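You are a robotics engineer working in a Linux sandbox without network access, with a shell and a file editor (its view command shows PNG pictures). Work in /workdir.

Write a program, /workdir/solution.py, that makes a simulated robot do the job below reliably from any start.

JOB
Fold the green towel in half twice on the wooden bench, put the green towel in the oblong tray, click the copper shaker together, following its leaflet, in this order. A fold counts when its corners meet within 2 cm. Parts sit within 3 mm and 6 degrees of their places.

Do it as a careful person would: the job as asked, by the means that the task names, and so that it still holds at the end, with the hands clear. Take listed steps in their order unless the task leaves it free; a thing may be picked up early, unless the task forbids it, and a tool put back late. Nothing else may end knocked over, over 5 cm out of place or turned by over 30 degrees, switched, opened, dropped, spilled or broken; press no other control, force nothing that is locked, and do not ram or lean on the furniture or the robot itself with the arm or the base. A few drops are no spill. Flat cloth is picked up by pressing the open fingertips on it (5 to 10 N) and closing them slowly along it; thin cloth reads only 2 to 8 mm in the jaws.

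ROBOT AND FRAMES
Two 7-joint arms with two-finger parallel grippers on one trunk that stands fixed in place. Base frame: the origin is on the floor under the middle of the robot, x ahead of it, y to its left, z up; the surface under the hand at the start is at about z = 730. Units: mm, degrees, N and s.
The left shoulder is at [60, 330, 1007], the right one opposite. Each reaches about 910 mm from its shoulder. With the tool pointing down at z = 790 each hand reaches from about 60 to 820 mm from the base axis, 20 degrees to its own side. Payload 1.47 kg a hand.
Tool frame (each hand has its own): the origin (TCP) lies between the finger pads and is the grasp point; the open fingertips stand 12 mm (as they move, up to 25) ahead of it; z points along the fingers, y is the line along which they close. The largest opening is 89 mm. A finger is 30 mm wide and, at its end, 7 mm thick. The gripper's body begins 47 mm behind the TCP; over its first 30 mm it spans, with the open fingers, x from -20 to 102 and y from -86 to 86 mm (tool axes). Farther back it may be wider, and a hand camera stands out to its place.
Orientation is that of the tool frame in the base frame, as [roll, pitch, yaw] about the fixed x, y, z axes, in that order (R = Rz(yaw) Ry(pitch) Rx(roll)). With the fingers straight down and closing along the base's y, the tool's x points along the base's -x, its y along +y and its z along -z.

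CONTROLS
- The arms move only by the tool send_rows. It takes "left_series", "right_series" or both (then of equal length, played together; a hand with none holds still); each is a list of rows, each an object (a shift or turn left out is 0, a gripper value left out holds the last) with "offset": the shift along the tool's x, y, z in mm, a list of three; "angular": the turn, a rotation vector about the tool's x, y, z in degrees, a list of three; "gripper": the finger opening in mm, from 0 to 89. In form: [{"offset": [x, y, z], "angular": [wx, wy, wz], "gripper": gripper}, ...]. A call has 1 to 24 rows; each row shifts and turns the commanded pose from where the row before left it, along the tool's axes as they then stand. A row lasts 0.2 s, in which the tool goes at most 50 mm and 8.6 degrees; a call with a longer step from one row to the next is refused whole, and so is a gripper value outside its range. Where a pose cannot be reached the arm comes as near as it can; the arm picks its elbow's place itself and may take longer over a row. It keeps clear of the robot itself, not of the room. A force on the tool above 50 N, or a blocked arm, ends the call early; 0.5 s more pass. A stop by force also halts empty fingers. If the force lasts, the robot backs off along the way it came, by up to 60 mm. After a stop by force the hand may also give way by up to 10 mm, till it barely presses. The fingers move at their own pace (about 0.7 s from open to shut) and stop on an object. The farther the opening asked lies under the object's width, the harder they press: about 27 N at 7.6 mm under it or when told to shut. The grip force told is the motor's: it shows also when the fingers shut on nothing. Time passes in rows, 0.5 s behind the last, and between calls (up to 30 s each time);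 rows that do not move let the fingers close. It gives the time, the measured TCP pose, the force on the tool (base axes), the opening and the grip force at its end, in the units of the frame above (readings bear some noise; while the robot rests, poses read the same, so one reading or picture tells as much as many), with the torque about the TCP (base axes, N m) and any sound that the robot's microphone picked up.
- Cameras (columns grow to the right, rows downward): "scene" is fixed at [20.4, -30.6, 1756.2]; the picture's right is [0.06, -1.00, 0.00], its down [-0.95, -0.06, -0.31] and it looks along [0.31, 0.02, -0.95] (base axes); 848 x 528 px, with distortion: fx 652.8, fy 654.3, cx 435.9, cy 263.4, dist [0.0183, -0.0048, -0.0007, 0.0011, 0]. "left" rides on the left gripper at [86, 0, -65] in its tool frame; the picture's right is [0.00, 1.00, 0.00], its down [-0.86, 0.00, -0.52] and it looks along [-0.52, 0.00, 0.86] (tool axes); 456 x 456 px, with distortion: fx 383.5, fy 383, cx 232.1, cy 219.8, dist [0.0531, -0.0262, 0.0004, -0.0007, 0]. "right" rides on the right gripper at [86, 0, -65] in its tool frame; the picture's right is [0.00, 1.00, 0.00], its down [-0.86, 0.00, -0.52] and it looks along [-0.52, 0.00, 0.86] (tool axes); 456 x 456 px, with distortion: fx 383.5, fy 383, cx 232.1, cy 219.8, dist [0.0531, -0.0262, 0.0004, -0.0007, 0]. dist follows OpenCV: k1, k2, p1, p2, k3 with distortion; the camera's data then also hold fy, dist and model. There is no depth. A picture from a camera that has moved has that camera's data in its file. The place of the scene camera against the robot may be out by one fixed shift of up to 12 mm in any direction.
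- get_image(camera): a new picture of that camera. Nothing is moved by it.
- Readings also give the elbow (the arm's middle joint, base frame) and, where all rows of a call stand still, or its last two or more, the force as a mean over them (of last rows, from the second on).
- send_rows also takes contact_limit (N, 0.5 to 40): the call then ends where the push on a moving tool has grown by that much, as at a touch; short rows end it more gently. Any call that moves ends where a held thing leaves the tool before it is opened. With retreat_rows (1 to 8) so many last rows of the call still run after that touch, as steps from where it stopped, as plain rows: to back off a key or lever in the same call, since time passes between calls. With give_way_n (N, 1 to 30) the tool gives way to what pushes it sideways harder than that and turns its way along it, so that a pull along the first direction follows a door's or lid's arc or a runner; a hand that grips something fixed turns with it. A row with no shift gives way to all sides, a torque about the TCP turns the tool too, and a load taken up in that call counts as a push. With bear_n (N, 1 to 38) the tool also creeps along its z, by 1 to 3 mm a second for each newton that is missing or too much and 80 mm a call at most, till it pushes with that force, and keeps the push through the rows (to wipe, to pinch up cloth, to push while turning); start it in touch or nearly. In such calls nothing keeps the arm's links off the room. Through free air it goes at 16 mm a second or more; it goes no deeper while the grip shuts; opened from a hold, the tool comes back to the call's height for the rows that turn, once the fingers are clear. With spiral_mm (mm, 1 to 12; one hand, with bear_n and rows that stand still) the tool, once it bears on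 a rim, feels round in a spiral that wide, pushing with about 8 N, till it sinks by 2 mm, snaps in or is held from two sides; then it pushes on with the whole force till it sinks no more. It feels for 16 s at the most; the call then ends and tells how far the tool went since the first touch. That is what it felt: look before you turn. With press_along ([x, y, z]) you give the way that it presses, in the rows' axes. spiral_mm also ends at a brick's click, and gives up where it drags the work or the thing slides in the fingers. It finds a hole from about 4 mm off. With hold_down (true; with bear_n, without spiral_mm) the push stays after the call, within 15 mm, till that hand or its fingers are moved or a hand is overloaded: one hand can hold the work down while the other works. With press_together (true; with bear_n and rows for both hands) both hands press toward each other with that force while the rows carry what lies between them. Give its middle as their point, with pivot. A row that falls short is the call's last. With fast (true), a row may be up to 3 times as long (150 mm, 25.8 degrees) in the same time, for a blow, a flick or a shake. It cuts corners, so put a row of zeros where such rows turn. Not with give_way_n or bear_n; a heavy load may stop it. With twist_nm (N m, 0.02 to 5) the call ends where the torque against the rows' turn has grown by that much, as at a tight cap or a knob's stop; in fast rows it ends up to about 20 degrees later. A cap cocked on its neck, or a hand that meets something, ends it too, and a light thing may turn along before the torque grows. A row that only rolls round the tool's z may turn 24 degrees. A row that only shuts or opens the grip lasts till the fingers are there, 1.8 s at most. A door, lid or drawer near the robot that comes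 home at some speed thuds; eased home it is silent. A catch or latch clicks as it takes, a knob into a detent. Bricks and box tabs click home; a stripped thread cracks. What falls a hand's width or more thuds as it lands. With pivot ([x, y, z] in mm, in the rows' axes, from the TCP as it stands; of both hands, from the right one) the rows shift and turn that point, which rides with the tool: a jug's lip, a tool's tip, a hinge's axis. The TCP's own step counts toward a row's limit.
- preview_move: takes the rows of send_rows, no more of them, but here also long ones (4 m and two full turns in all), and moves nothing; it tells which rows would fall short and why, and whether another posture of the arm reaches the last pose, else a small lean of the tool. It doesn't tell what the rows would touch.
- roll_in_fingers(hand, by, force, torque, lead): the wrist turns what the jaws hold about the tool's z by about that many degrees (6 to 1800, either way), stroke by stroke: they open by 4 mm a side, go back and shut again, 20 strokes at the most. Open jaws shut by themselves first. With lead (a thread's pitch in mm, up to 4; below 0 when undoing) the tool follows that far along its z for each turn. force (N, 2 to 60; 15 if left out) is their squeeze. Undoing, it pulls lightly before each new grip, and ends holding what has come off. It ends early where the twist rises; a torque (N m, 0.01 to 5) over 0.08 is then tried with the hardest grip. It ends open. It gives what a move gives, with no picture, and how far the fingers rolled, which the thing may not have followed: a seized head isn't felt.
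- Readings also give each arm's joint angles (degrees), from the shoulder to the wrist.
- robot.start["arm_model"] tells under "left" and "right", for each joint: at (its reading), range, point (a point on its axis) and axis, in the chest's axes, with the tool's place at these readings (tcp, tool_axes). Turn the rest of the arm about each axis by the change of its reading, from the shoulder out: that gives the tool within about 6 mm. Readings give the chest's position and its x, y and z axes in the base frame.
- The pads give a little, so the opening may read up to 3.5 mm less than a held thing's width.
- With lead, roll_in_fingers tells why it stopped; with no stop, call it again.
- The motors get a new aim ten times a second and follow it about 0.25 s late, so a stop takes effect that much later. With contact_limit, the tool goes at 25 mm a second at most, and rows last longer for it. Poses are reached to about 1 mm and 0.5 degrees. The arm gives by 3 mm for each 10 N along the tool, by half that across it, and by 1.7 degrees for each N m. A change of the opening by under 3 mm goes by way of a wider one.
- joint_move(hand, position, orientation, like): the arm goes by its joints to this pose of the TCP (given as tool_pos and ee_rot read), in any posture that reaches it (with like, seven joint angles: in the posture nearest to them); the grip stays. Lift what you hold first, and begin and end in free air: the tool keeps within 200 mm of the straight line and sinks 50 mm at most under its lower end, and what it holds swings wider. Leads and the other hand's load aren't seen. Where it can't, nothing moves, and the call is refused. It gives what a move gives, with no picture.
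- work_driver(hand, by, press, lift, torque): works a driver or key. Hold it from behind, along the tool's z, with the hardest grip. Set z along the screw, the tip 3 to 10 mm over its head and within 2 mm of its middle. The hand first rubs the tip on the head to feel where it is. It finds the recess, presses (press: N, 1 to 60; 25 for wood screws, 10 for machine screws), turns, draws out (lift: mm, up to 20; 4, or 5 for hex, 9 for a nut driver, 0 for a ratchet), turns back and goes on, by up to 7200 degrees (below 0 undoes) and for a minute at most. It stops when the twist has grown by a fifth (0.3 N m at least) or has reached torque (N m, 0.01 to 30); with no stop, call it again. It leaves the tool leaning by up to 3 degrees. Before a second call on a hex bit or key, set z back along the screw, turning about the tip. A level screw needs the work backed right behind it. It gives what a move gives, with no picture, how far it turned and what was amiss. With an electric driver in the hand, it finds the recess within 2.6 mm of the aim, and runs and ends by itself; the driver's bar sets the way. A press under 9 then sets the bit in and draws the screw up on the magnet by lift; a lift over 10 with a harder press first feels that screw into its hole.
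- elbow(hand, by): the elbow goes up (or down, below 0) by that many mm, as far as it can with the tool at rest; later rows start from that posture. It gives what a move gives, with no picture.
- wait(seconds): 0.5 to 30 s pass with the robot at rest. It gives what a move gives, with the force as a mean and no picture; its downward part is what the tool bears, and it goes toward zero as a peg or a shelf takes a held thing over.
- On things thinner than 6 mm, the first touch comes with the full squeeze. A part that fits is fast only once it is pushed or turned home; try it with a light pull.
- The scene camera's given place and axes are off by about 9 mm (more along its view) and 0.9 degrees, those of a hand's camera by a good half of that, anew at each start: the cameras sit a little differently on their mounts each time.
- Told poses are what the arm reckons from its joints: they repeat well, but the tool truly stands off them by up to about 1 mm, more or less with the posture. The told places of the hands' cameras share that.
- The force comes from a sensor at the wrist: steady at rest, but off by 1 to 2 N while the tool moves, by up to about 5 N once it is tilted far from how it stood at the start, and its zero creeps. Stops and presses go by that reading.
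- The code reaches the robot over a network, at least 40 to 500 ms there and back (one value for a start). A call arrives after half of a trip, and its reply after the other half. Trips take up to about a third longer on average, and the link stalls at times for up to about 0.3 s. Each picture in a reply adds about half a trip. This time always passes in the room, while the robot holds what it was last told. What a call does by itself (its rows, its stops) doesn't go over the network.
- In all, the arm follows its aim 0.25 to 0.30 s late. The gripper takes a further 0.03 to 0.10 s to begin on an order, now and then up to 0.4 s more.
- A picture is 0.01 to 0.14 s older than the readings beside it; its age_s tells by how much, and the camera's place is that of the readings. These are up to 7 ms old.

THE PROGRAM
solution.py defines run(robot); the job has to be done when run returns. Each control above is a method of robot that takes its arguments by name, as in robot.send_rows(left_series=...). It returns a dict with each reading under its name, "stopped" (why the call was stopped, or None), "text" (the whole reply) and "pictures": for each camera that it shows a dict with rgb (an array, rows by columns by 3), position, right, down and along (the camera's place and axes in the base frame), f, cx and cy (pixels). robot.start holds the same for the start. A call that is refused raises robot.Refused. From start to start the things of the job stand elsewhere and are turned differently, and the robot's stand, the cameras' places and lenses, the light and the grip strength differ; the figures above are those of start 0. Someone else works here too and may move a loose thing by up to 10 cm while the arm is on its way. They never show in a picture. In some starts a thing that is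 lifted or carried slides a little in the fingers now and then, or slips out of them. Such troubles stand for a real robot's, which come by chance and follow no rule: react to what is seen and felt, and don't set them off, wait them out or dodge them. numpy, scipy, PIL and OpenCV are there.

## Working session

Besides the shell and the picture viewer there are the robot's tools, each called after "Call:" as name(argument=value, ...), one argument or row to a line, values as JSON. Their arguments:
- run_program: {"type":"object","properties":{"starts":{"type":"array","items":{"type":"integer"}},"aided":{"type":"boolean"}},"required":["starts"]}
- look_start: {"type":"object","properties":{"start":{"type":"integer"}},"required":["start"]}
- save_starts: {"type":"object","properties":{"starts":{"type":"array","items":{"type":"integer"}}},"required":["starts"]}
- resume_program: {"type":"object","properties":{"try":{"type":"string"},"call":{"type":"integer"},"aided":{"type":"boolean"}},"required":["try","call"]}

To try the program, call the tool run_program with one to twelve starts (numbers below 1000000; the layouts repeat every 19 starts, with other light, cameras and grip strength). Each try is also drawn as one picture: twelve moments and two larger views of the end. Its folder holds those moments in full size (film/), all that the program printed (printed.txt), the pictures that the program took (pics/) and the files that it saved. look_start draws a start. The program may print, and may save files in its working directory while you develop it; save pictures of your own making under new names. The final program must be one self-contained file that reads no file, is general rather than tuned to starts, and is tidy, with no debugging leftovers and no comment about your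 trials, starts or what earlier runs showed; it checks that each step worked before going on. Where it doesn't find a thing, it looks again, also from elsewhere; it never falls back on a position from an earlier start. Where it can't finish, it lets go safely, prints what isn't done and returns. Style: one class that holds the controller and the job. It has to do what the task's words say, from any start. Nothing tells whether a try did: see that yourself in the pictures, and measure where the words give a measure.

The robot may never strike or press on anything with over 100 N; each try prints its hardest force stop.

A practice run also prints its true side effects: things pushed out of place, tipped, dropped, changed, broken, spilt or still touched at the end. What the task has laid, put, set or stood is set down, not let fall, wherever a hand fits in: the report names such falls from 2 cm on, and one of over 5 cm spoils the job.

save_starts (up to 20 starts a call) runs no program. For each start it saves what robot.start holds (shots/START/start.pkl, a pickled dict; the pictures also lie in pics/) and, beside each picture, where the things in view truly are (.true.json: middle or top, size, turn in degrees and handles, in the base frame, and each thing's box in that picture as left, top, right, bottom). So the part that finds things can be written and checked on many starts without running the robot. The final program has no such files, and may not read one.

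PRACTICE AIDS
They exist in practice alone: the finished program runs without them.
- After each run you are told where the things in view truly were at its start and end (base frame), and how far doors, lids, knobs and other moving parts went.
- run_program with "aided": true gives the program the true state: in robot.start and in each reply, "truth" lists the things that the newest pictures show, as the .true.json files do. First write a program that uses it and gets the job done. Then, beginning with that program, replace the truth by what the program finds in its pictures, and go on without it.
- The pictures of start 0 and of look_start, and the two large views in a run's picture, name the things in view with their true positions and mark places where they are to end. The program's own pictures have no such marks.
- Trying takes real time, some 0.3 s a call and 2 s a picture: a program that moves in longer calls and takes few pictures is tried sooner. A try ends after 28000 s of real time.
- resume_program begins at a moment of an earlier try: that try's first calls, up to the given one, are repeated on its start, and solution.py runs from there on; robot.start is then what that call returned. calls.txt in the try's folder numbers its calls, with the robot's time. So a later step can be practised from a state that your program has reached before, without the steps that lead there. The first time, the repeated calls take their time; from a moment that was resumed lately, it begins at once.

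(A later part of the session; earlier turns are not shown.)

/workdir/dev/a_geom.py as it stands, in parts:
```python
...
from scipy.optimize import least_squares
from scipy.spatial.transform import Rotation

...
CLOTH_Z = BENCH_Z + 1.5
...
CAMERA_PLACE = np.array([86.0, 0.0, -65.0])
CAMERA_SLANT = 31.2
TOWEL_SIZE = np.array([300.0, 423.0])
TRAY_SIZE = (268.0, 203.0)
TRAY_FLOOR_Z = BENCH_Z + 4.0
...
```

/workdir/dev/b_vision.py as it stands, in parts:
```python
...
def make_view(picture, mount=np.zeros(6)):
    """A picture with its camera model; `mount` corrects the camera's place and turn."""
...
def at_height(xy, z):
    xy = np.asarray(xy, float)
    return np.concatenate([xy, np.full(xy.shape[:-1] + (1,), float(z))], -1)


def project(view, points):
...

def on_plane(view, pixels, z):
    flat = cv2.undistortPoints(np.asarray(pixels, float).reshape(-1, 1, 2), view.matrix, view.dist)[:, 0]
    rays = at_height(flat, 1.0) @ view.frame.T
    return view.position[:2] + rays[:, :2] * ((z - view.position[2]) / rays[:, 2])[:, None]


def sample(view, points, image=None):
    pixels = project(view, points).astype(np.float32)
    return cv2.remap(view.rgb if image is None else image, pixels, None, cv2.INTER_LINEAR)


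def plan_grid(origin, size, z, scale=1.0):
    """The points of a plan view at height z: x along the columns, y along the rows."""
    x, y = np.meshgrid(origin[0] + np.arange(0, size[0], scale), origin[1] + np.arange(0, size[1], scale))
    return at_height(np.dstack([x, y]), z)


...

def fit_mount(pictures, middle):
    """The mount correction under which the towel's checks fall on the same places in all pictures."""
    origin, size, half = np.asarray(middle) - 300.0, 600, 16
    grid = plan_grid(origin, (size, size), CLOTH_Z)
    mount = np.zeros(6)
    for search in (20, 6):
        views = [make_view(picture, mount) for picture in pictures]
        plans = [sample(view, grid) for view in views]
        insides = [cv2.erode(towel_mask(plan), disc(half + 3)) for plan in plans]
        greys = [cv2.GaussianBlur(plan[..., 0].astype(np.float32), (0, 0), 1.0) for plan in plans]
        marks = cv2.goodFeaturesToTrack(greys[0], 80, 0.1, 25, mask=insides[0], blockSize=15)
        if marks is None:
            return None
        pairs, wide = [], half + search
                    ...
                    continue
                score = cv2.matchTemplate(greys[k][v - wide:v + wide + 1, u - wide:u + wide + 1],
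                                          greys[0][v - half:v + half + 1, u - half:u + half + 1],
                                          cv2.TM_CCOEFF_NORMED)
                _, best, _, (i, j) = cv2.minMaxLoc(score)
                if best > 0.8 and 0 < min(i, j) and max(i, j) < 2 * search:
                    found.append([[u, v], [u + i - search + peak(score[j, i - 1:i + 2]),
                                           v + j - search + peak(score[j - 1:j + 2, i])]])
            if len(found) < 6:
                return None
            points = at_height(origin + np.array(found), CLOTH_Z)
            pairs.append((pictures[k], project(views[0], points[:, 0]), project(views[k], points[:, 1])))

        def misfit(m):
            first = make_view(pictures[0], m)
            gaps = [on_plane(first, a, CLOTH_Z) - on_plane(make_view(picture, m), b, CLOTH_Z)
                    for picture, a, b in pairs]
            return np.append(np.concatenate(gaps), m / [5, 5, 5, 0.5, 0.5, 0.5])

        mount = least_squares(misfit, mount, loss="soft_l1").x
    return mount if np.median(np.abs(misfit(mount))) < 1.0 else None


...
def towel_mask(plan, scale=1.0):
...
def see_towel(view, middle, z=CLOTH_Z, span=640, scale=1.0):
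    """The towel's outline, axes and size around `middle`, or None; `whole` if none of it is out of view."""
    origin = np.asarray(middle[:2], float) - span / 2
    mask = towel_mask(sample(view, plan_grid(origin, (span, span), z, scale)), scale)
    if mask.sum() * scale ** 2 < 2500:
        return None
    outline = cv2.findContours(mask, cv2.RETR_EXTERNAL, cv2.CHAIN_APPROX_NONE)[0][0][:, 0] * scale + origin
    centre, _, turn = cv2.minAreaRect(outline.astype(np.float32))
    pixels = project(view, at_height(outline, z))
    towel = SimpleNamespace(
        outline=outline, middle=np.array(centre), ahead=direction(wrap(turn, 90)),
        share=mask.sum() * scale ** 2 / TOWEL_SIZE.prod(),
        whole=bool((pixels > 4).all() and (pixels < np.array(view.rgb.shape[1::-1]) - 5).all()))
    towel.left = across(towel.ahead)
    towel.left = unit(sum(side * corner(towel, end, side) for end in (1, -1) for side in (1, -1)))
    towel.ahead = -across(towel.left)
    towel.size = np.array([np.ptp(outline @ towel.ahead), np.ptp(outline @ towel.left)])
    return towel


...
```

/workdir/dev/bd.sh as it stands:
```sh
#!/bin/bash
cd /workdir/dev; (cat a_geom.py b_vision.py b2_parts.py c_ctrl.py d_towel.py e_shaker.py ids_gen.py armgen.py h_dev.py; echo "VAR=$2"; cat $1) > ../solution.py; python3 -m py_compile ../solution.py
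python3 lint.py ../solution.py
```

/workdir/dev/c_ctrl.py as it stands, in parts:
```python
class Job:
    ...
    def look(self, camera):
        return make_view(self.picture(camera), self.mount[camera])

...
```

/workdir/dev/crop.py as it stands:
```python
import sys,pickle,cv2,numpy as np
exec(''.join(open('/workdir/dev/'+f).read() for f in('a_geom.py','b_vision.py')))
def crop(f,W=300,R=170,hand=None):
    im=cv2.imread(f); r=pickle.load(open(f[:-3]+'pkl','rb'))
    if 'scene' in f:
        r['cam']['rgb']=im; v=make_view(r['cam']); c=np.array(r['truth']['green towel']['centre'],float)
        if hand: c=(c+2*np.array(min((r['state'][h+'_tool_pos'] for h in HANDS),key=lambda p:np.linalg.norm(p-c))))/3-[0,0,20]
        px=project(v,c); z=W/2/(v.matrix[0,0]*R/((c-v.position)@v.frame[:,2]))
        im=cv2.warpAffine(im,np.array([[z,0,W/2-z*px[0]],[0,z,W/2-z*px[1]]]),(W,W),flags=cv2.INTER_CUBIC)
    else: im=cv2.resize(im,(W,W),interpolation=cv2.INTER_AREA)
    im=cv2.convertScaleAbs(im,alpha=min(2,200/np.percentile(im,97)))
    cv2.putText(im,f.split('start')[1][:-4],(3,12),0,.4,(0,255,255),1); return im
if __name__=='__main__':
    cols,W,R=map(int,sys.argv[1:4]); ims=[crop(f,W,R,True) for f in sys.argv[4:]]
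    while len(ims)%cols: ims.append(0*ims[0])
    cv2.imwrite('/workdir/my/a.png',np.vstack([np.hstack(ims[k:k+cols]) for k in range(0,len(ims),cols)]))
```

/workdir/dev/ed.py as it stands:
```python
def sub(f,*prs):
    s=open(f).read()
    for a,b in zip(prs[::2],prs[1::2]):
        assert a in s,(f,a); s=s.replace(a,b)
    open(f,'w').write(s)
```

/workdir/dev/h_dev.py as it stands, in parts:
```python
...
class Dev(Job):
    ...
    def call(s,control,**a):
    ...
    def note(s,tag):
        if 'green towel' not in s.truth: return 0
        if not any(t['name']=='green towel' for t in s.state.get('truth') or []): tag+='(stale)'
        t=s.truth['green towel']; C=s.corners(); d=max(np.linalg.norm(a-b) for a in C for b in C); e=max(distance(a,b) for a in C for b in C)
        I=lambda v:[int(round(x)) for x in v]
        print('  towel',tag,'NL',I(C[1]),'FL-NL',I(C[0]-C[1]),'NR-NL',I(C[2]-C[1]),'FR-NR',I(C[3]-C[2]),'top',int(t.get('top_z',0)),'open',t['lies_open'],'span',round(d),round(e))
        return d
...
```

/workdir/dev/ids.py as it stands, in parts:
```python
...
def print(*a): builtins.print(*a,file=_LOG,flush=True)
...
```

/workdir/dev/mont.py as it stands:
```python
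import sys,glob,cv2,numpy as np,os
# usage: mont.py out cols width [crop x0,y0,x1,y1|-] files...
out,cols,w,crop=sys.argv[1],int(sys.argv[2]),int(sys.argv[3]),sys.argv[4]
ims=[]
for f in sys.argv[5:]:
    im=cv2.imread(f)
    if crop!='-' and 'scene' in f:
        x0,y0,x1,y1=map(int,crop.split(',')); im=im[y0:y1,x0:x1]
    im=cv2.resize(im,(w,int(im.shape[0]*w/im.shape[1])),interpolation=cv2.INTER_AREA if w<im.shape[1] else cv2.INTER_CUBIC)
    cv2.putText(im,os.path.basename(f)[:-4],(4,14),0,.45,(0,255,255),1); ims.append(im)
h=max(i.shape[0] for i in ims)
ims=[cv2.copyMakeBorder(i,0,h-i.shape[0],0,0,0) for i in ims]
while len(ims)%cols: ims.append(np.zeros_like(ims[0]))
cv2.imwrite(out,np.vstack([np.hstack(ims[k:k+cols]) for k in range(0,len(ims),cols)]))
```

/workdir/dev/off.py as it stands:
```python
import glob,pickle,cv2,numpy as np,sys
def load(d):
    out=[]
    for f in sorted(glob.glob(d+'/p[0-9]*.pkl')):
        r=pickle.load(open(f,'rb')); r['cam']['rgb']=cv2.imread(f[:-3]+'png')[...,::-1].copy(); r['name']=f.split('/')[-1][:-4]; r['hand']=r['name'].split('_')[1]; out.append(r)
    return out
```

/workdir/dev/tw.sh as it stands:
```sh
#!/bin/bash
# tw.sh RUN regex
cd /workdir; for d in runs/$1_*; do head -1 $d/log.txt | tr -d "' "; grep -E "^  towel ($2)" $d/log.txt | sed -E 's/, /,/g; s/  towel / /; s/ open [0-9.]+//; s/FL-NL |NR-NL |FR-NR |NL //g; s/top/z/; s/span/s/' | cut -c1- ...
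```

View /workdir/my/a.png

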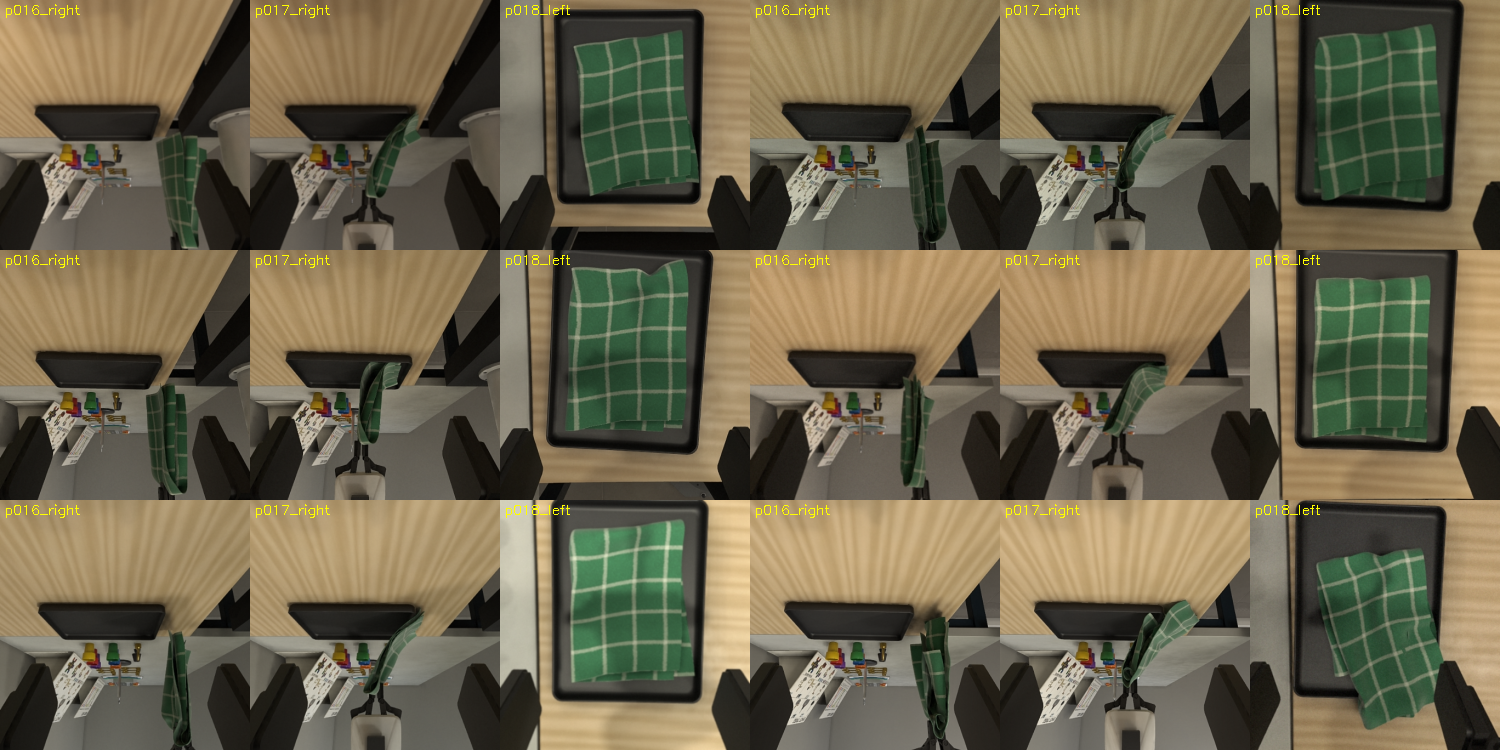

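```bash
cd /workdir
sed -n '/towel flat/,/FOLD1/p' runs/025_start15/log.txt | sed -E 's/M\[[^|]*//g; s/, /,/g' | cut -c1-250; python3 dev/mont.py my/a.png 4 300 - runs/025_start15/p0{08,09,10,11}_*.png
```

```text
  towel flat NL [443,256,731] FL-NL [300,-3,0] NR-NL [-9,-423,0] FR-NR [300,-3,1] top 732 open 1.0 span 521 521
#19 [run<<module>] joint_move t=43.9 r [663.2,-112.1,980.2] [88,0,0] F[0.1,0.2,0.1] w88.8 g0.1 J[18,36,3,64,-2,80,-67] 
#20 [run<<module>] joint_move t=46.4 l [674.7,196.8,979.7] [-92,0,0] F[0.3,-0.1,-0.3] w88.8 g0.0 J[11,33,1,70,-1,78,-79] 
#21 [touch<pinch]  t=49.0 l [728.8,197.1,762.7] [-92,0,0] F[0.2,0.4,-0.3] w44.1 g0.1 J[10,57,2,65,-2,58,-80] | r [716.2,-112.6,762.5] [88,0,0] F[-1.4,0.2,1.4] w44.3 g0.1 J[17,59,3,60,-3,60,-69] 
#22 [touch<pinch] B t=51.7 l [730.1,197.0,754.7] [-92,0,0] F[-0.8,0.3,7.3] w44.7 g1.6 J[10,58,2,64,-2,58,-80] | r [717.2,-113.3,756.9] [88,0,-1] F[-2.8,-0.1,4.5] w44.3 g0.1 J[16,60,3,61,-3,59,-69] 
#23 [pinch<run] B t=55.0 l [709.9,197.2,755.6] [-92,0,-1] F[1.6,-0.5,6.5] w2.7 g11.0 J[10,52,2,75,-2,52,-79] | r [697.1,-113.2,755.7] [88,0,0] F[0.2,0.0,7.5] w3.6 g10.3 J[17,55,3,70,-3,55,-68] 
  towel pinched1 w2.7,3.6 NL [450,257,731] FL-NL [279,-13,10] NR-NL [-12,-423,0] FR-NR [285,16,7] top 746 open 0.95 span 503 503
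#24 [turn_over<run]  t=59.2 l [489.6,205.9,780.4] [-92,0,1] F[0.4,0.1,-0.2] w2.7 g10.8 J[11,15,5,133,-2,33,-74] | r [481.6,-104.7,779.3] [88,0,0] F[0.1,0.3,0.0] w2.7 g8.7 J[21,20,7,126,-4,35,-58] 
  towel over NL [437,247,731] FL-NL [70,8,31] NR-NL [-14,-423,0] FR-NR [82,33,24] top 769 open 0.51 span 440 439
#25 PIC p009_left near_corner<run
#26 PIC p010_right near_corner<run
  towel errs [17. -9.] [-0.  2.]
#27 [lay<run]  t=62.0 l [484.7,187.5,762.0] [-92,0,0] F[0.1,0.1,0.0] w2.7 g11.1 J[13,18,5,133,-3,29,-71] | r [459.0,-114.9,762.6] [88,0,0] F[0.1,0.1,0.0] w2.7 g8.4 J[22,18,6,132,-5,30,-56] 
  towel down NL [448,235,731] FL-NL [53,1,14] NR-NL [-51,-418,0] FR-NR [87,34,7] top 758 open 0.51 span 432 432
#28 [lay<run]  t=64.9 l [461.9,187.8,822.6] [-92,0,0] F[0.3,0.3,-0.2] w44.1 g0.0 J[13,6,6,137,-1,38,-72] | r [435.5,-114.2,822.0] [88,0,0] F[-0.3,-0.1,-0.1] w44.1 g0.1 J[21,7,9,136,-1,38,-58] 
  towel opened NL [455,234,731] FL-NL [20,7,14] NR-NL [-96,-406,0] FR-NR [80,5,6] top 748 open 0.51 span 429 429
#29 [touch<spread]  t=67.0 l [534.6,196.2,763.2] [-92,0,3] F[0.5,0.1,-0.5] w4.4 g0.0 J[11,25,5,120,-2,38,-75] | r [506.2,-136.6,764.1] [88,0,3] F[0.2,0.1,0.3] w4.0 g0.0 J[17,24,6,122,-3,37,-63] 
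#30 [touch<spread] B t=69.7 l [535.2,195.8,757.1] [-92,0,2] F[-0.5,0.4,6.2] w4.0 g0.1 J[11,26,5,121,-3,36,-75] | r [506.6,-136.2,755.9] [88,0,3] F[-1.0,-1.2,7.6] w4.4 g0.1 J[17,25,6,122,-3,35,-63] 
#31 [spread<run] B t=74.0 l [498.4,196.3,747.7] [-92,0,2] F[1.4,0.0,5.1] w81.3 g2.8 J[11,22,5,129,-3,31,-73] | r [469.9,-135.1,746.6] [88,0,2] F[1.9,-1.3,4.9] w81.3 g2.3 J[18,22,7,130,-3,30,-61] 
#32 [rise<spread]  t=75.4 l [497.2,197.5,807.3] [-92,0,3] F[0.9,0.7,-0.3] w79.6 g0.0 J[10,14,6,128,-1,41,-74] | r [467.8,-135.0,807.0] [88,0,3] F[-0.3,-0.4,0.1] w80.4 g0.0 J[17,13,8,129,-1,40,-62] 
  towel FOLD1 NL [459,244,731] FL-NL [17,6,4] NR-NL [-136,-382,-47] FR-NR [50,-9,56] top 750 open 0.49 span 420 417
```

View /workdir/my/a.png

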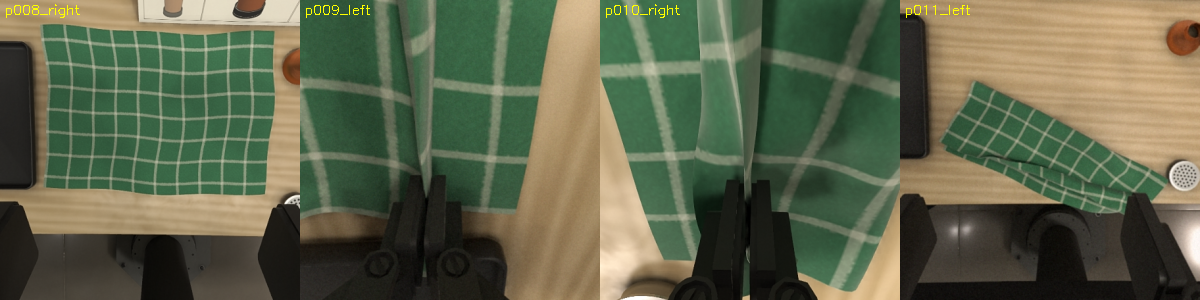

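```bash
cd /workdir; for d in runs/019_* runs/024_* runs/025_*; do echo -n "${d#runs/} "; grep -E "\[pinch<" $d/log.txt | head -3 | grep -oE " w[0-9.]+ g[0-9.]+" | tr -d '\n'; grep -m1 "towel over" $d/log.txt | grep -oE "FR-NR [^]]*\]" ; done; python3 dev/mont.py my/a.png 3 500 150,50,750,450 $(ls runs/025_start15/film/* | head -7 | tail -3) 2>&1; ls runs/025_start15/film
```

```text
019_start0  w3.6 g5.2 w3.6 g5.1 w8.8 g16.8 w8.8 g26.9FR-NR [52, 8, 16]
019_start1  w3.2 g5.0 w3.2 g5.4 w8.3 g23.1 w8.0 g25.6FR-NR [53, 12, 16]
019_start10  w3.7 g3.9 w3.1 g6.0 w6.8 g10.2FR-NR [60, 12, 13]
019_start14  w2.8 g12.1 w3.1 g6.7 w8.4 g22.9 w8.4 g17.1FR-NR [61, 4, 16]
019_start15  w3.1 g6.0 w2.7 g8.4 w4.4 g24.5FR-NR [69, 24, 4]
019_start16  w6.7 g7.8 w4.0 g5.3 w4.5 g5.3FR-NR [71, 7, 14]
019_start2  w5.6 g4.9 w4.0 g5.8 w7.6 g25.5 w8.0 g22.4FR-NR [67, 6, 15]
019_start4  w2.9 g5.9 w3.6 g4.7 w3.6 g14.3 w9.6 g26.0FR-NR [61, 5, 18]
019_start5  w2.4 g28.1 w2.7 g10.1 w4.8 g27.4 w7.5 g16.5FR-NR [48, 9, 9]
019_start6  w5.1 g4.4 w2.7 g5.1 w6.6 g8.7FR-NR [63, 8, 16]
019_start7  w5.6 g5.3 w5.2 g4.6 w4.0 g25.1 w8.5 g23.7FR-NR [60, 4, 14]
019_start9  w3.6 g4.6 w4.3 g5.6 w5.2 g22.9FR-NR [56, 9, 13]
024_start0  w2.8 g10.5 w3.6 g4.7 w4.8 g26.8 w7.6 g9.7FR-NR [76, 15, 33]
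024_start16  w2.9 g8.3 w3.5 g6.1 w8.3 g11.2 w7.2 g8.6FR-NR [84, 16, 32]
024_start2  w2.8 g7.2 w3.2 g5.8 w6.8 g7.5 w8.8 g11.4FR-NR [86, 17, 31]
024_start4  w2.9 g5.8 w2.9 g6.3 w8.8 g10.9 w8.5 g10.0FR-NR [80, 16, 34]
024_start5  w2.7 g11.9 w2.7 g9.3 w6.1 g12.1 w7.1 g17.6FR-NR [86, 12, 35]
024_start6  w3.1 g5.3 w1.6 g23.2 w9.8 g23.0 w10.1 g19.4FR-NR [61, 20, 13]
024_start7  w3.6 g5.8 w5.2 g3.5 w7.2 g9.6 w8.8 g8.9FR-NR [76, 7, 32]
024_start9  w4.8 g5.4 w7.6 g18.0 w6.9 g6.2 w11.2 g23.1FR-NR [78, 30, 14]
025_start0  w3.2 g4.2 w3.6 g6.7 w7.2 g12.4 w6.4 g8.5FR-NR [75, 16, 33]
025_start14  w3.7 g6.0 w2.8 g7.0 w8.1 g14.6 w4.3 g27.8FR-NR [78, 14, 32]
025_start15  w2.7 g11.0 w3.6 g10.3 w4.4 g24.9 w6.1 g11.8FR-NR [82, 33, 24]
025_start2  w2.8 g7.1 w4.4 g4.6 w8.4 g10.8 w8.8 g25.4FR-NR [74, 13, 35]
025_start4  w2.9 g6.8 w2.9 g8.2 w6.4 g22.5 w6.8 g8.1FR-NR [76, 18, 32]
025_start9  w4.1 g4.6 w4.3 g6.4 w8.8 g21.5 w7.1 g8.0FR-NR [78, 14, 31]
00_0s.png
01_8s.png
02_35s.png
03_46s.png
04_59s.png
05_80s.png
06_93s.png
07_120s.png
08_140s.png
09_158s.png
10_185s.png
11_197s.png
```

View /workdir/my/a.png

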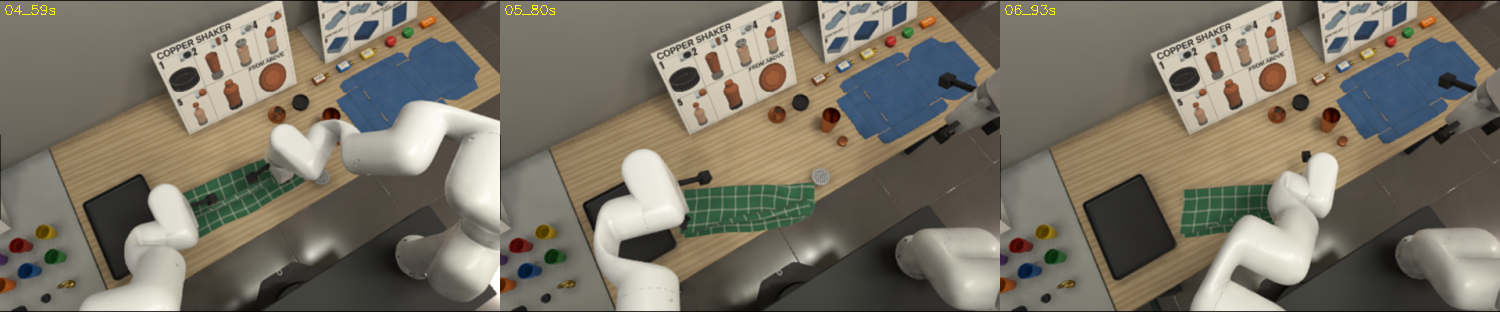

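```bash
cd /workdir/dev; cat > f4.py <<'E'
def run(robot):
    s=Dev(robot)
    for i in range(10):
        s.call('wait',seconds=0.5); s.note(f"t{s.state['time_s']}")
        if i in(0,9): s.look('left'); s.look('right'); s.look('scene')
E
./bd.sh f4.py "{}"; sed -n 22,28p ../runs/025_start15/calls.txt | cut -c1-100
```

```text
22 51.7 s send_rows
23 55.0 s send_rows
24 59.2 s send_rows
25 59.6 s get_image
26 60.0 s get_image
27 62.0 s send_rows
28 64.9 s send_rows
```

Call:
resume_program(
  try="025_start15",
  call=24,
  aided=true,
)

```text
start 15: the program ran to its end; ended at 76 s after 16 calls; force stops 0; side effects: sk towel is still touched; picture: runs/026_start15/film.png
truly, at the start (base frame, mm): green towel middle [585.0, 38.0, 731.0], its own corners [[743.0, 253.0, 731.0], [443.0, 256.0, 731.0], [434.0, -167.0, 731.0], [734.0, -170.0, 732.0]], 100% lying open; wooden bench top [649.0, -251.0, 730.0], turned 90.0 degrees; tray top [575.0, 367.0, 734.0], turned -90.0 degrees; shaker boot middle [668.0, -314.0, 739.0], turned 39.0 degrees; shaker tin middle [548.0, -342.0, 774.0], turned -168.0 degrees; strainer middle [408.0, -224.0, 737.0], turned 83.0 degrees; shaker dome middle [670.0, -219.0, 751.0], turned 97.0 degrees; shaker cap middle [475.0, -356.0, 739.0], turned -156.0 degrees; blue box inner wall middle [528.0, -451.0, 731.0], turned to 0.0 degrees (shut 90.0, open 0.0); blue box wall top middle [528.0, -478.0, 731.0], turned to -0.0 degrees (shut 90.0, open 0.0); blue box right front ear middle [413.0, -504.0, 731.0], turned to -0.0 degrees (shut 90.0, open 0.0); blue box front wall middle [528.0, -505.0, 731.0], turned to -0.0 degrees (shut 90.0, open 0.0); blue box left front ear middle [644.0, -504.0, 731.0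], turned to -0.0 degrees (shut 90.0, open 0.0); brandy middle [712.0, -429.0, 739.0], turned -90.0 degrees; oblong tray middle [575.0, 367.0, 740.0], turned -90.0 degrees; blue box right side middle [413.0, -616.0, 731.0], turned to 0.0 degrees (shut 90.0, open 0.0)
truly, at the end (base frame, mm): green towel middle [502.0, 35.0, 738.0], its own corners [[507.0, 256.0, 762.0], [437.0, 247.0, 731.0], [423.0, -176.0, 731.0], [505.0, -143.0, 755.0]], 51% lying open; wooden bench top [649.0, -251.0, 730.0], turned 90.0 degrees; tray top [575.0, 367.0, 734.0], turned -90.0 degrees; shaker boot middle [668.0, -314.0, 739.0], turned 39.0 degrees; shaker tin middle [548.0, -342.0, 774.0], turned -168.0 degrees; strainer middle [408.0, -224.0, 737.0], turned 83.0 degrees; shaker dome middle [670.0, -219.0, 751.0], turned 97.0 degrees; shaker cap middle [475.0, -356.0, 739.0], turned -156.0 degrees; oblong tray middle [575.0, 367.0, 740.0], turned -90.0 degrees; blue box inner wall middle [528.0, -451.0, 731.0], turned to 0.0 degrees (shut 90.0, open 0.0); shaker leaflet middle [843.0, -139.0, 863.0], turned -92.0 degrees; ring handle middle [505.0, 580.0, 760.0], turned 90.0 degrees; blue box wall top middle [528.0, -478.0, 731.0], turned to -0.0 degrees (shut 90.0, open 0.0); green shot cup middle [590.0, 580.0, 758.0], turned 90.0 degrees; brandy middle [712.0, -429.0, 739.0], turned -90.0 degrees; blue box front wall middle [528.0, -505.0, 731.0], turned to -0.0 degrees (shut 90.0, open 0.0)
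truly, parts that move: blue box inner wall turns from 90 (shut) to 0 (open) degrees: 0 at the start, 0 to 0 on the way, 0 at the end; blue box wall top turns from 90 (shut) to 0 (open) degrees: -0 at the start, -0 to -0 on the way, -0 at the end; blue box right front ear turns from 90 (shut) to 0 (open) degrees: -0 at the start, -0 to -0 on the way, -0 at the end; blue box front wall turns from 90 (shut) to 0 (open) degrees: -0 at the start, -0 to -0 on the way, -0 at the end; blue box left front ear turns from 90 (shut) to 0 (open) degrees: -0 at the start, -0 to -0 on the way, -0 at the end; blue box right side turns from 90 (shut) to 0 (open) degrees: 0 at the start, 0 to 0 on the way, 0 at the end; blue box right back ear turns from 90 (shut) to 0 (open) degrees: 0 at the start, 0 to 0 on the way, 0 at the end
```

```bash
cd /workdir; dev/tw.sh 026 't' | tail -10; python3 dev/crop.py 6 260 280 runs/026_*/p0*.png
```

```text
 t60.5 [437,247,731] [70,9,31] [-14,-423,0] [82,34,24] z 769 s 441 440
 t63.4 [437,247,731] [70,9,31] [-14,-423,0] [82,34,24] z 769 s 441 440
 t64.8 [437,247,731] [70,9,31] [-14,-423,0] [82,34,24] z 769 s 441 440
 t66.1 [437,247,731] [70,9,31] [-14,-423,0] [82,34,24] z 769 s 441 440
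 t67.4 [437,247,731] [70,9,31] [-14,-423,0] [82,34,24] z 769 s 441 440
 t68.7 [437,247,731] [70,9,31] [-14,-423,0] [82,34,24] z 769 s 441 440
 t70.1 [437,247,731] [70,9,31] [-14,-423,0] [82,34,24] z 769 s 441 440
 t71.4 [437,247,731] [70,9,31] [-14,-423,0] [82,34,24] z 769 s 441 440
 t72.7 [437,247,731] [70,9,31] [-14,-423,0] [82,34,24] z 769 s 441 440
 t74.1 [437,247,731] [70,9,31] [-14,-423,0] [82,34,24] z 769 s 441 440
```

View /workdir/my/a.png

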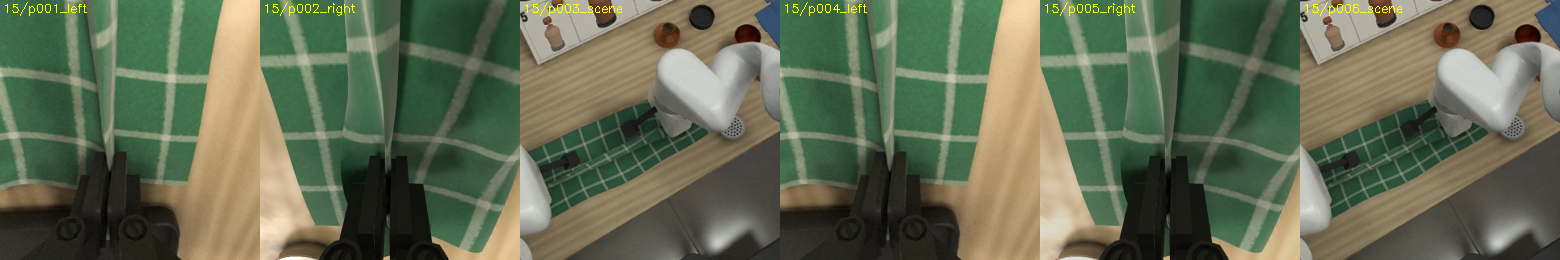

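```bash
cd /workdir/dev; cat > t7.py <<'E'
import sys
exec(''.join(open('/workdir/dev/'+f).read() for f in('a_geom.py','b_vision.py')))
from off import load
P=load('../runs/025_start15'); r=P[8]; print(r['name'],r['mount'].round(1),P[9]['mount'].round(1))
v=make_view(r['cam'],r['mount']); g=np.array([443.,256]); C=np.array(r['truth']['green towel']['own_corners']); print(C[1])
pl=sample(v,plan_grid(g-100,(200,200),CLOTH_Z)); m=towel_mask(pl)
im=np.hstack([pl,pl*m[...,None]]).copy(); cv2.circle(im,tuple((C[1,:2]-g+100).astype(int).tolist()),2,(255,0,0))
cv2.imwrite('../my/a.png',cv2.resize(im[...,::-1],None,fx=2,fy=2))
E
python3 t7.py
```

```text
p009_left [0. 0. 0. 0. 0. 0.] [ 3.5  2.5 10.   0.2 -0.7  0.2]
[437. 247. 731.]
```

View /workdir/my/a.png

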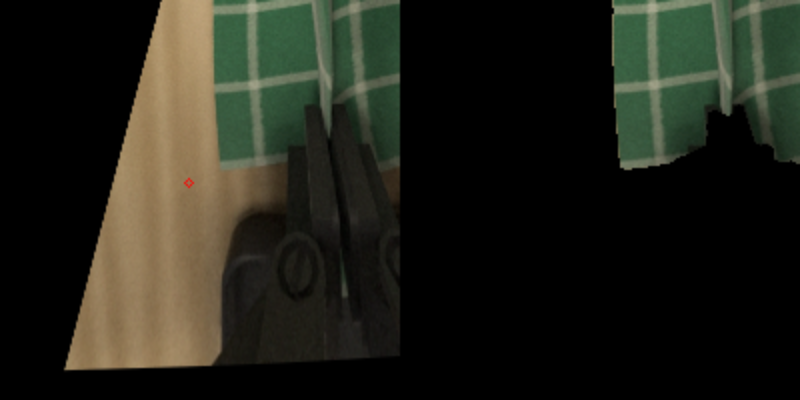

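```bash
cd /workdir/dev; cat > t7.py <<'E'
import sys,glob
src=''.join(open('/workdir/dev/'+f).read() for f in('a_geom.py','b_vision.py'))
src=src.replace("            if len(found) < 6:","            print('   ',search,k,len(marks),len(found),np.median(np.diff(found,axis=1),0).round(1) if found else '')\n            if len(found) < 6:")
exec(src)
from off import load
P=load('../runs/025_start15'); T=np.array(P[1]['truth']['green towel']['centre'][:2])
pics=[P[3]['cam'],P[1]['cam'],P[2]['cam']]
print(fit_mount(pics,T)); print([see_towel(make_view(p),T).middle for p in pics])
cv2.imwrite('../my/a.png',cv2.resize(np.hstack([sample(make_view(p),plan_grid(T-300,(600,600),CLOTH_Z)) for p in pics])[...,::-1],None,fx=.5,fy=.5))
import pickle
for d in sorted(glob.glob('../runs/02[45]_*')):
    print(d[8:],[pickle.load(open(f,'rb'))['mount'].round(1).tolist() for f in (d+'/p009_left.pkl',d+'/p010_right.pkl')])
E
python3 t7.py
```

```text
    20 1 63 50 [[ 6.6 17.2]]
    20 2 63 52 [[-12.2  -8.1]]
    6 1 58 27 [[0.2 0.4]]
    6 2 58 37 [[-2.2 -0.3]]
None
[array([586.33721924,  52.67126465]), array([591.41271973,  29.44821167]), array([570.86914062,  40.84127808])]
024_start0 [[-1.6, -5.4, -9.3, 0.2, -0.3, 0.4], [4.6, 3.2, 0.4, 0.4, -0.7, 0.3]]
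024_start16 [[-3.6, -2.0, 2.2, 0.1, 0.1, -0.2], [-0.2, 0.3, -7.3, -0.5, -0.2, -0.5]]
024_start2 [[0.4, -2.4, 14.4, -0.0, -0.1, 0.3], [3.7, 1.7, 9.4, 0.5, 0.2, -0.0]]
024_start4 [[-1.6, -2.1, 4.5, 0.2, 0.4, 0.9], [3.2, -2.7, -4.1, -0.4, -0.0, 0.2]]
024_start5 [[-4.8, -1.0, -3.7, -0.1, 0.3, -0.4], [0.1, 4.5, -0.5, -0.3, -0.5, -0.8]]
024_start6 [[-1.5, 2.2, -5.5, 0.2, 0.5, -1.3], [-2.2, 0.6, -5.9, -0.2, -0.7, -0.5]]
024_start7 [[3.4, 1.7, 2.9, -0.0, -0.4, -0.6], [1.4, 0.6, -8.0, -0.1, 0.0, -0.0]]
024_start9 [[4.8, 9.6, 7.5, 0.1, 0.0, 0.4], [-3.6, 3.1, 5.0, 0.1, -0.1, -0.0]]
025_start0 [[-1.7, -3.7, -11.7, 0.5, -0.2, -0.2], [4.4, 1.9, 1.5, 0.3, -0.6, 0.3]]
025_start14 [[1.0, -0.8, 4.1, -0.4, -0.1, 0.5], [-1.8, 1.3, 3.2, 0.2, -0.5, -0.3]]
025_start15 [[0.0, 0.0, 0.0, 0.0, 0.0, 0.0], [3.5, 2.5, 10.0, 0.2, -0.7, 0.2]]
025_start2 [[0.3, -2.0, 14.1, 0.0, -0.1, 0.2], [3.7, 1.7, 9.4, 0.5, 0.2, -0.0]]
025_start4 [[-2.3, -1.1, 3.2, 0.3, 0.5, 0.3], [3.1, -2.7, -4.1, -0.4, -0.0, 0.3]]
025_start9 [[4.8, 9.6, 7.4, 0.1, 0.0, 0.2], [-3.6, 2.9, 4.6, 0.1, -0.2, 0.2]]
```

View /workdir/my/a.png

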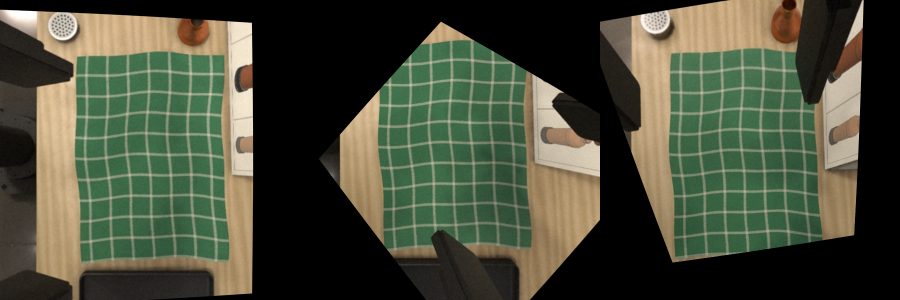

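```bash
cd /workdir/dev; python3 - <<'E'
from ed import sub
sub('a_geom.py',"from scipy.spatial.transform","from scipy.spatial import cKDTree\nfrom scipy.spatial.transform")
sub('a_geom.py',"CAMERA_SLANT = 31.2\n","CAMERA_SLANT = 31.2\nMOUNT_SPREAD = np.array([5.0, 5.0, 8.0, 0.5, 0.5, 0.5])\n")
sub('b_vision.py','''def fit_mount(pictures, middle):
''','''def rough_mount(pictures, middle):
    """The mount correction under which the towel's outline is the same in all pictures."""
    outlines = []
    for view in map(make_view, pictures):
        towel = see_towel(view, middle)
        if towel is None:
            return np.zeros(6)
        pixels = project(view, at_height(towel.outline, CLOTH_Z))
        outlines.append(pixels[in_view(view, pixels)])

    def strays(m):
        lines = [on_plane(make_view(picture, m), pixels, CLOTH_Z) for picture, pixels in zip(pictures, outlines)]
        return np.append(cKDTree(lines[0]).query(np.concatenate(lines[1:])[::8])[0], 2 * m / MOUNT_SPREAD)

    return least_squares(strays, np.zeros(6), loss="cauchy", f_scale=3.0, x_scale=MOUNT_SPREAD, max_nfev=40).x


def fit_mount(pictures, middle):
''')
sub('b_vision.py',"""    mount = np.zeros(6)
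    for search in (20, 6):""","""    mount = rough_mount(pictures, middle)
    for search in (12, 5):""")
sub('b_vision.py',"m / [5, 5, 5, 0.5, 0.5, 0.5]","m / MOUNT_SPREAD")
sub('b_vision.py','''def on_plane(''','''def in_view(view, pixels):
    return ((pixels > 4) & (pixels < np.array(view.rgb.shape[1::-1]) - 5)).all(-1)


def on_plane(''')
sub('b_vision.py',"""    pixels = project(view, at_height(outline, z))
    towel""","    towel")
sub('b_vision.py',"whole=bool((pixels > 4).all() and (pixels < np.array(view.rgb.shape[1::-1]) - 5).all()))","whole=bool(in_view(view, project(view, at_height(outline, z))).all()))")
E
cat > t7.py <<'E'
import sys,glob,time
src=''.join(open('/workdir/dev/'+f).read() for f in('a_geom.py','b_vision.py'))
src=src.replace("    return mount if np.median","    print(len(found),np.median(np.abs(misfit(mount))).round(2),end=' ')\n    return mount if np.median")
exec(src)
from off import load
for d in sorted(glob.glob('../runs/025_*')+glob.glob('../runs/019_start1*')+['../runs/024_start0']):
    P=load(d); T=np.array(P[1]['truth']['green towel']['centre'][:2]); print(d[8:],end=' ')
    for i in (1,4):
        pics=[P[i+2]['cam'],P[i]['cam'],P[i+1]['cam']]; t=time.time()
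        m=fit_mount(pics,T); print(m.round(1).tolist(),'r',np.abs(rough_mount(pics,T)-m)[:3].max().round(1),end=' | ')
    print(round(time.time()-t,1))
E
python3 t7.py
```

```text
019_start1 49 0.14 [0.1, -3.0, -2.8, -0.6, 0.2, 0.6] r 1.9 | 49 0.08 [-1.0, -1.4, -1.8, 0.1, -0.8, 0.1] r 1.6 | 1.1
019_start10 61 0.07 [0.2, 3.0, -3.1, 0.2, -0.3, -0.1] r 2.0 | 61 0.09 [4.8, 0.3, -3.9, 0.1, -0.0, 0.0] r 0.4 | 1.1
019_start14 56 0.21 [1.1, -0.3, 3.2, -0.3, -0.1, 0.5] r 1.0 | 59 0.09 [-1.6, 1.6, 3.7, 0.2, -0.5, -0.5] r 1.0 | 0.9
019_start15 60 0.09 [12.0, 2.6, -12.3, 0.0, 0.1, 0.0] r 1.4 | 59 0.09 [3.4, 2.9, 10.3, 0.2, -0.6, -0.1] r 1.7 | 1.1
019_start16 59 0.08 [-3.5, -2.2, 3.0, 0.1, 0.1, -0.2] r 0.8 | 61 0.09 [-0.0, 0.4, -8.0, -0.5, -0.2, -0.3] r 0.6 | 1.1
024_start0 60 0.1 [-1.6, -5.4, -9.4, 0.3, -0.3, 0.4] r 0.7 | 60 0.12 [4.6, 3.2, 0.5, 0.4, -0.7, 0.3] r 1.1 | 1.0
025_start0 60 0.13 [-1.7, -3.7, -11.8, 0.5, -0.2, -0.2] r 0.7 | 60 0.11 [4.4, 1.9, 1.5, 0.3, -0.6, 0.3] r 0.9 | 0.9
025_start14 56 0.24 [0.9, -0.7, 4.2, -0.4, -0.1, 0.5] r 1.3 | 59 0.07 [-1.8, 1.3, 3.2, 0.2, -0.5, -0.3] r 0.5 | 1.1
025_start15 60 0.12 [11.9, 3.1, -11.8, 0.1, 0.1, -0.1] r 1.4 | 60 0.08 [3.5, 2.5, 10.0, 0.2, -0.7, 0.2] r 1.0 | 1.0
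025_start2 56 0.05 [0.3, -2.0, 14.2, 0.0, -0.0, 0.2] r 0.8 | 56 0.07 [3.7, 1.7, 9.5, 0.5, 0.2, -0.0] r 1.4 | 0.9
025_start4 62 0.13 [-2.3, -1.1, 3.2, 0.3, 0.5, 0.2] r 2.0 | 60 0.16 [3.1, -2.7, -4.2, -0.4, -0.0, 0.3] r 0.8 | 1.1
025_start9 58 0.07 [4.8, 9.6, 7.5, 0.1, 0.0, 0.2] r 0.9 | 60 0.1 [-3.7, 2.9, 4.6, 0.1, -0.1, 0.2] r 1.2 | 1.1
```

```bash
cd /workdir; python3 - <<'E'
import json,glob,pickle,numpy as np
for k in range(19):
    T={}
    for f in glob.glob(f'shots/{k}/pics/*.true.json')+glob.glob(f'shots/{k+19}/pics/*.true.json'):
        for t in json.load(open(f))['things']: T[t['name']]=t
    for f in sorted(glob.glob(f'runs/*_start{k}/p00[4-7]*.pkl')):
        r=pickle.load(open(f,'rb'))
        for n,t in (r.get('truth') or {}).items() if isinstance(r.get('truth'),dict) else []: T.setdefault(n,t)
    g=lambda n,key='centre':[int(x) for x in T[n][key][:2]] if n in T else None
    C=np.array(T['green towel']['own_corners'])[:,:2].astype(int)
    print(k,'edge',int(T['wooden bench']['top'][0]-290),'tray',g('tray','top') or g('oblong tray'),'FL,NL,NR',*C[:3].tolist(),'leaf',g('shaker leaflet'),'tin',g('shaker tin'),'dome',g('shaker dome'))
E
```

```text
0 edge 209 tray [375, 375] FL,NL,NR [563, 244] [262, 247] [254, -176] leaf [702, -170] tin [443, -345] dome [514, -225]
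1 edge 359 tray [541, 354] FL,NL,NR [690, 255] [390, 253] [390, -170] leaf [823, -158] tin [654, -279] dome [405, -267]
2 edge 309 tray [499, 364] FL,NL,NR [663, 244] [362, 247] [354, -176] leaf [781, -152] tin [456, -364] dome [591, -318]
3 edge 409 tray [644, 276] FL,NL,NR [773, 161] [473, 163] [466, -259] leaf [883, -246] tin [680, -458] dome [703, -371]
4 edge 259 tray [427, 360] FL,NL,NR [613, 244] [312, 247] [304, -176] leaf [737, -161] tin [525, -385] dome [570, -266]
5 edge 309 tray [504, 363] FL,NL,NR [670, 255] [370, 252] [370, -171] leaf [783, -135] tin [540, -371] dome [603, -280]
6 edge 209 tray [390, 373] FL,NL,NR [579, 252] [279, 256] [270, -167] leaf [678, -150] tin [287, -370] dome [480, -324]
7 edge 309 tray [474, 460] FL,NL,NR [692, 332] [393, 355] [356, -66] leaf [802, -70] tin [571, -295] dome [632, -202]
8 edge 409 tray [581, 280] FL,NL,NR [763, 144] [462, 147] [454, -276] leaf [896, -304] tin [494, -433] dome [674, -408]
9 edge 359 tray [559, 409] FL,NL,NR [697, 295] [397, 305] [378, -117] leaf [851, -105] tin [545, -310] dome [692, -240]
10 edge 259 tray [432, 408] FL,NL,NR [603, 313] [307, 310] [302, -111] leaf [752, -120] tin [436, -315] dome [568, -259]
11 edge 259 tray [468, 415] FL,NL,NR [613, 294] [312, 297] [304, -126] leaf [750, -113] tin [576, -190] dome [519, -306]
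12 edge 409 tray [627, 312] FL,NL,NR [782, 183] [483, 182] [481, -240] leaf [875, -204] tin [471, -272] dome [708, -354]
13 edge 409 tray [557, 325] FL,NL,NR [770, 201] [470, 207] [457, -216] leaf [902, -220] tin [642, -427] dome [738, -315]
14 edge 259 tray [491, 415] FL,NL,NR [616, 305] [316, 311] [305, -112] leaf [721, -86] tin [519, -294] dome [523, -195]
15 edge 359 tray [575, 367] FL,NL,NR [743, 253] [443, 256] [434, -167] leaf [839, -139] tin [548, -342] dome [670, -219]
16 edge 309 tray [550, 450] FL,NL,NR [663, 344] [362, 347] [354, -76] leaf [799, -35] tin [456, -278] dome [626, -163]
17 edge 409 tray [625, 328] FL,NL,NR [721, 174] [421, 170] [422, -253] leaf [902, -220] tin [736, -310] dome [568, -296]
18 edge 359 tray [513, 420] FL,NL,NR [708, 281] [409, 295] [385, -127] leaf None tin [570, -189] dome [436, -205]
```

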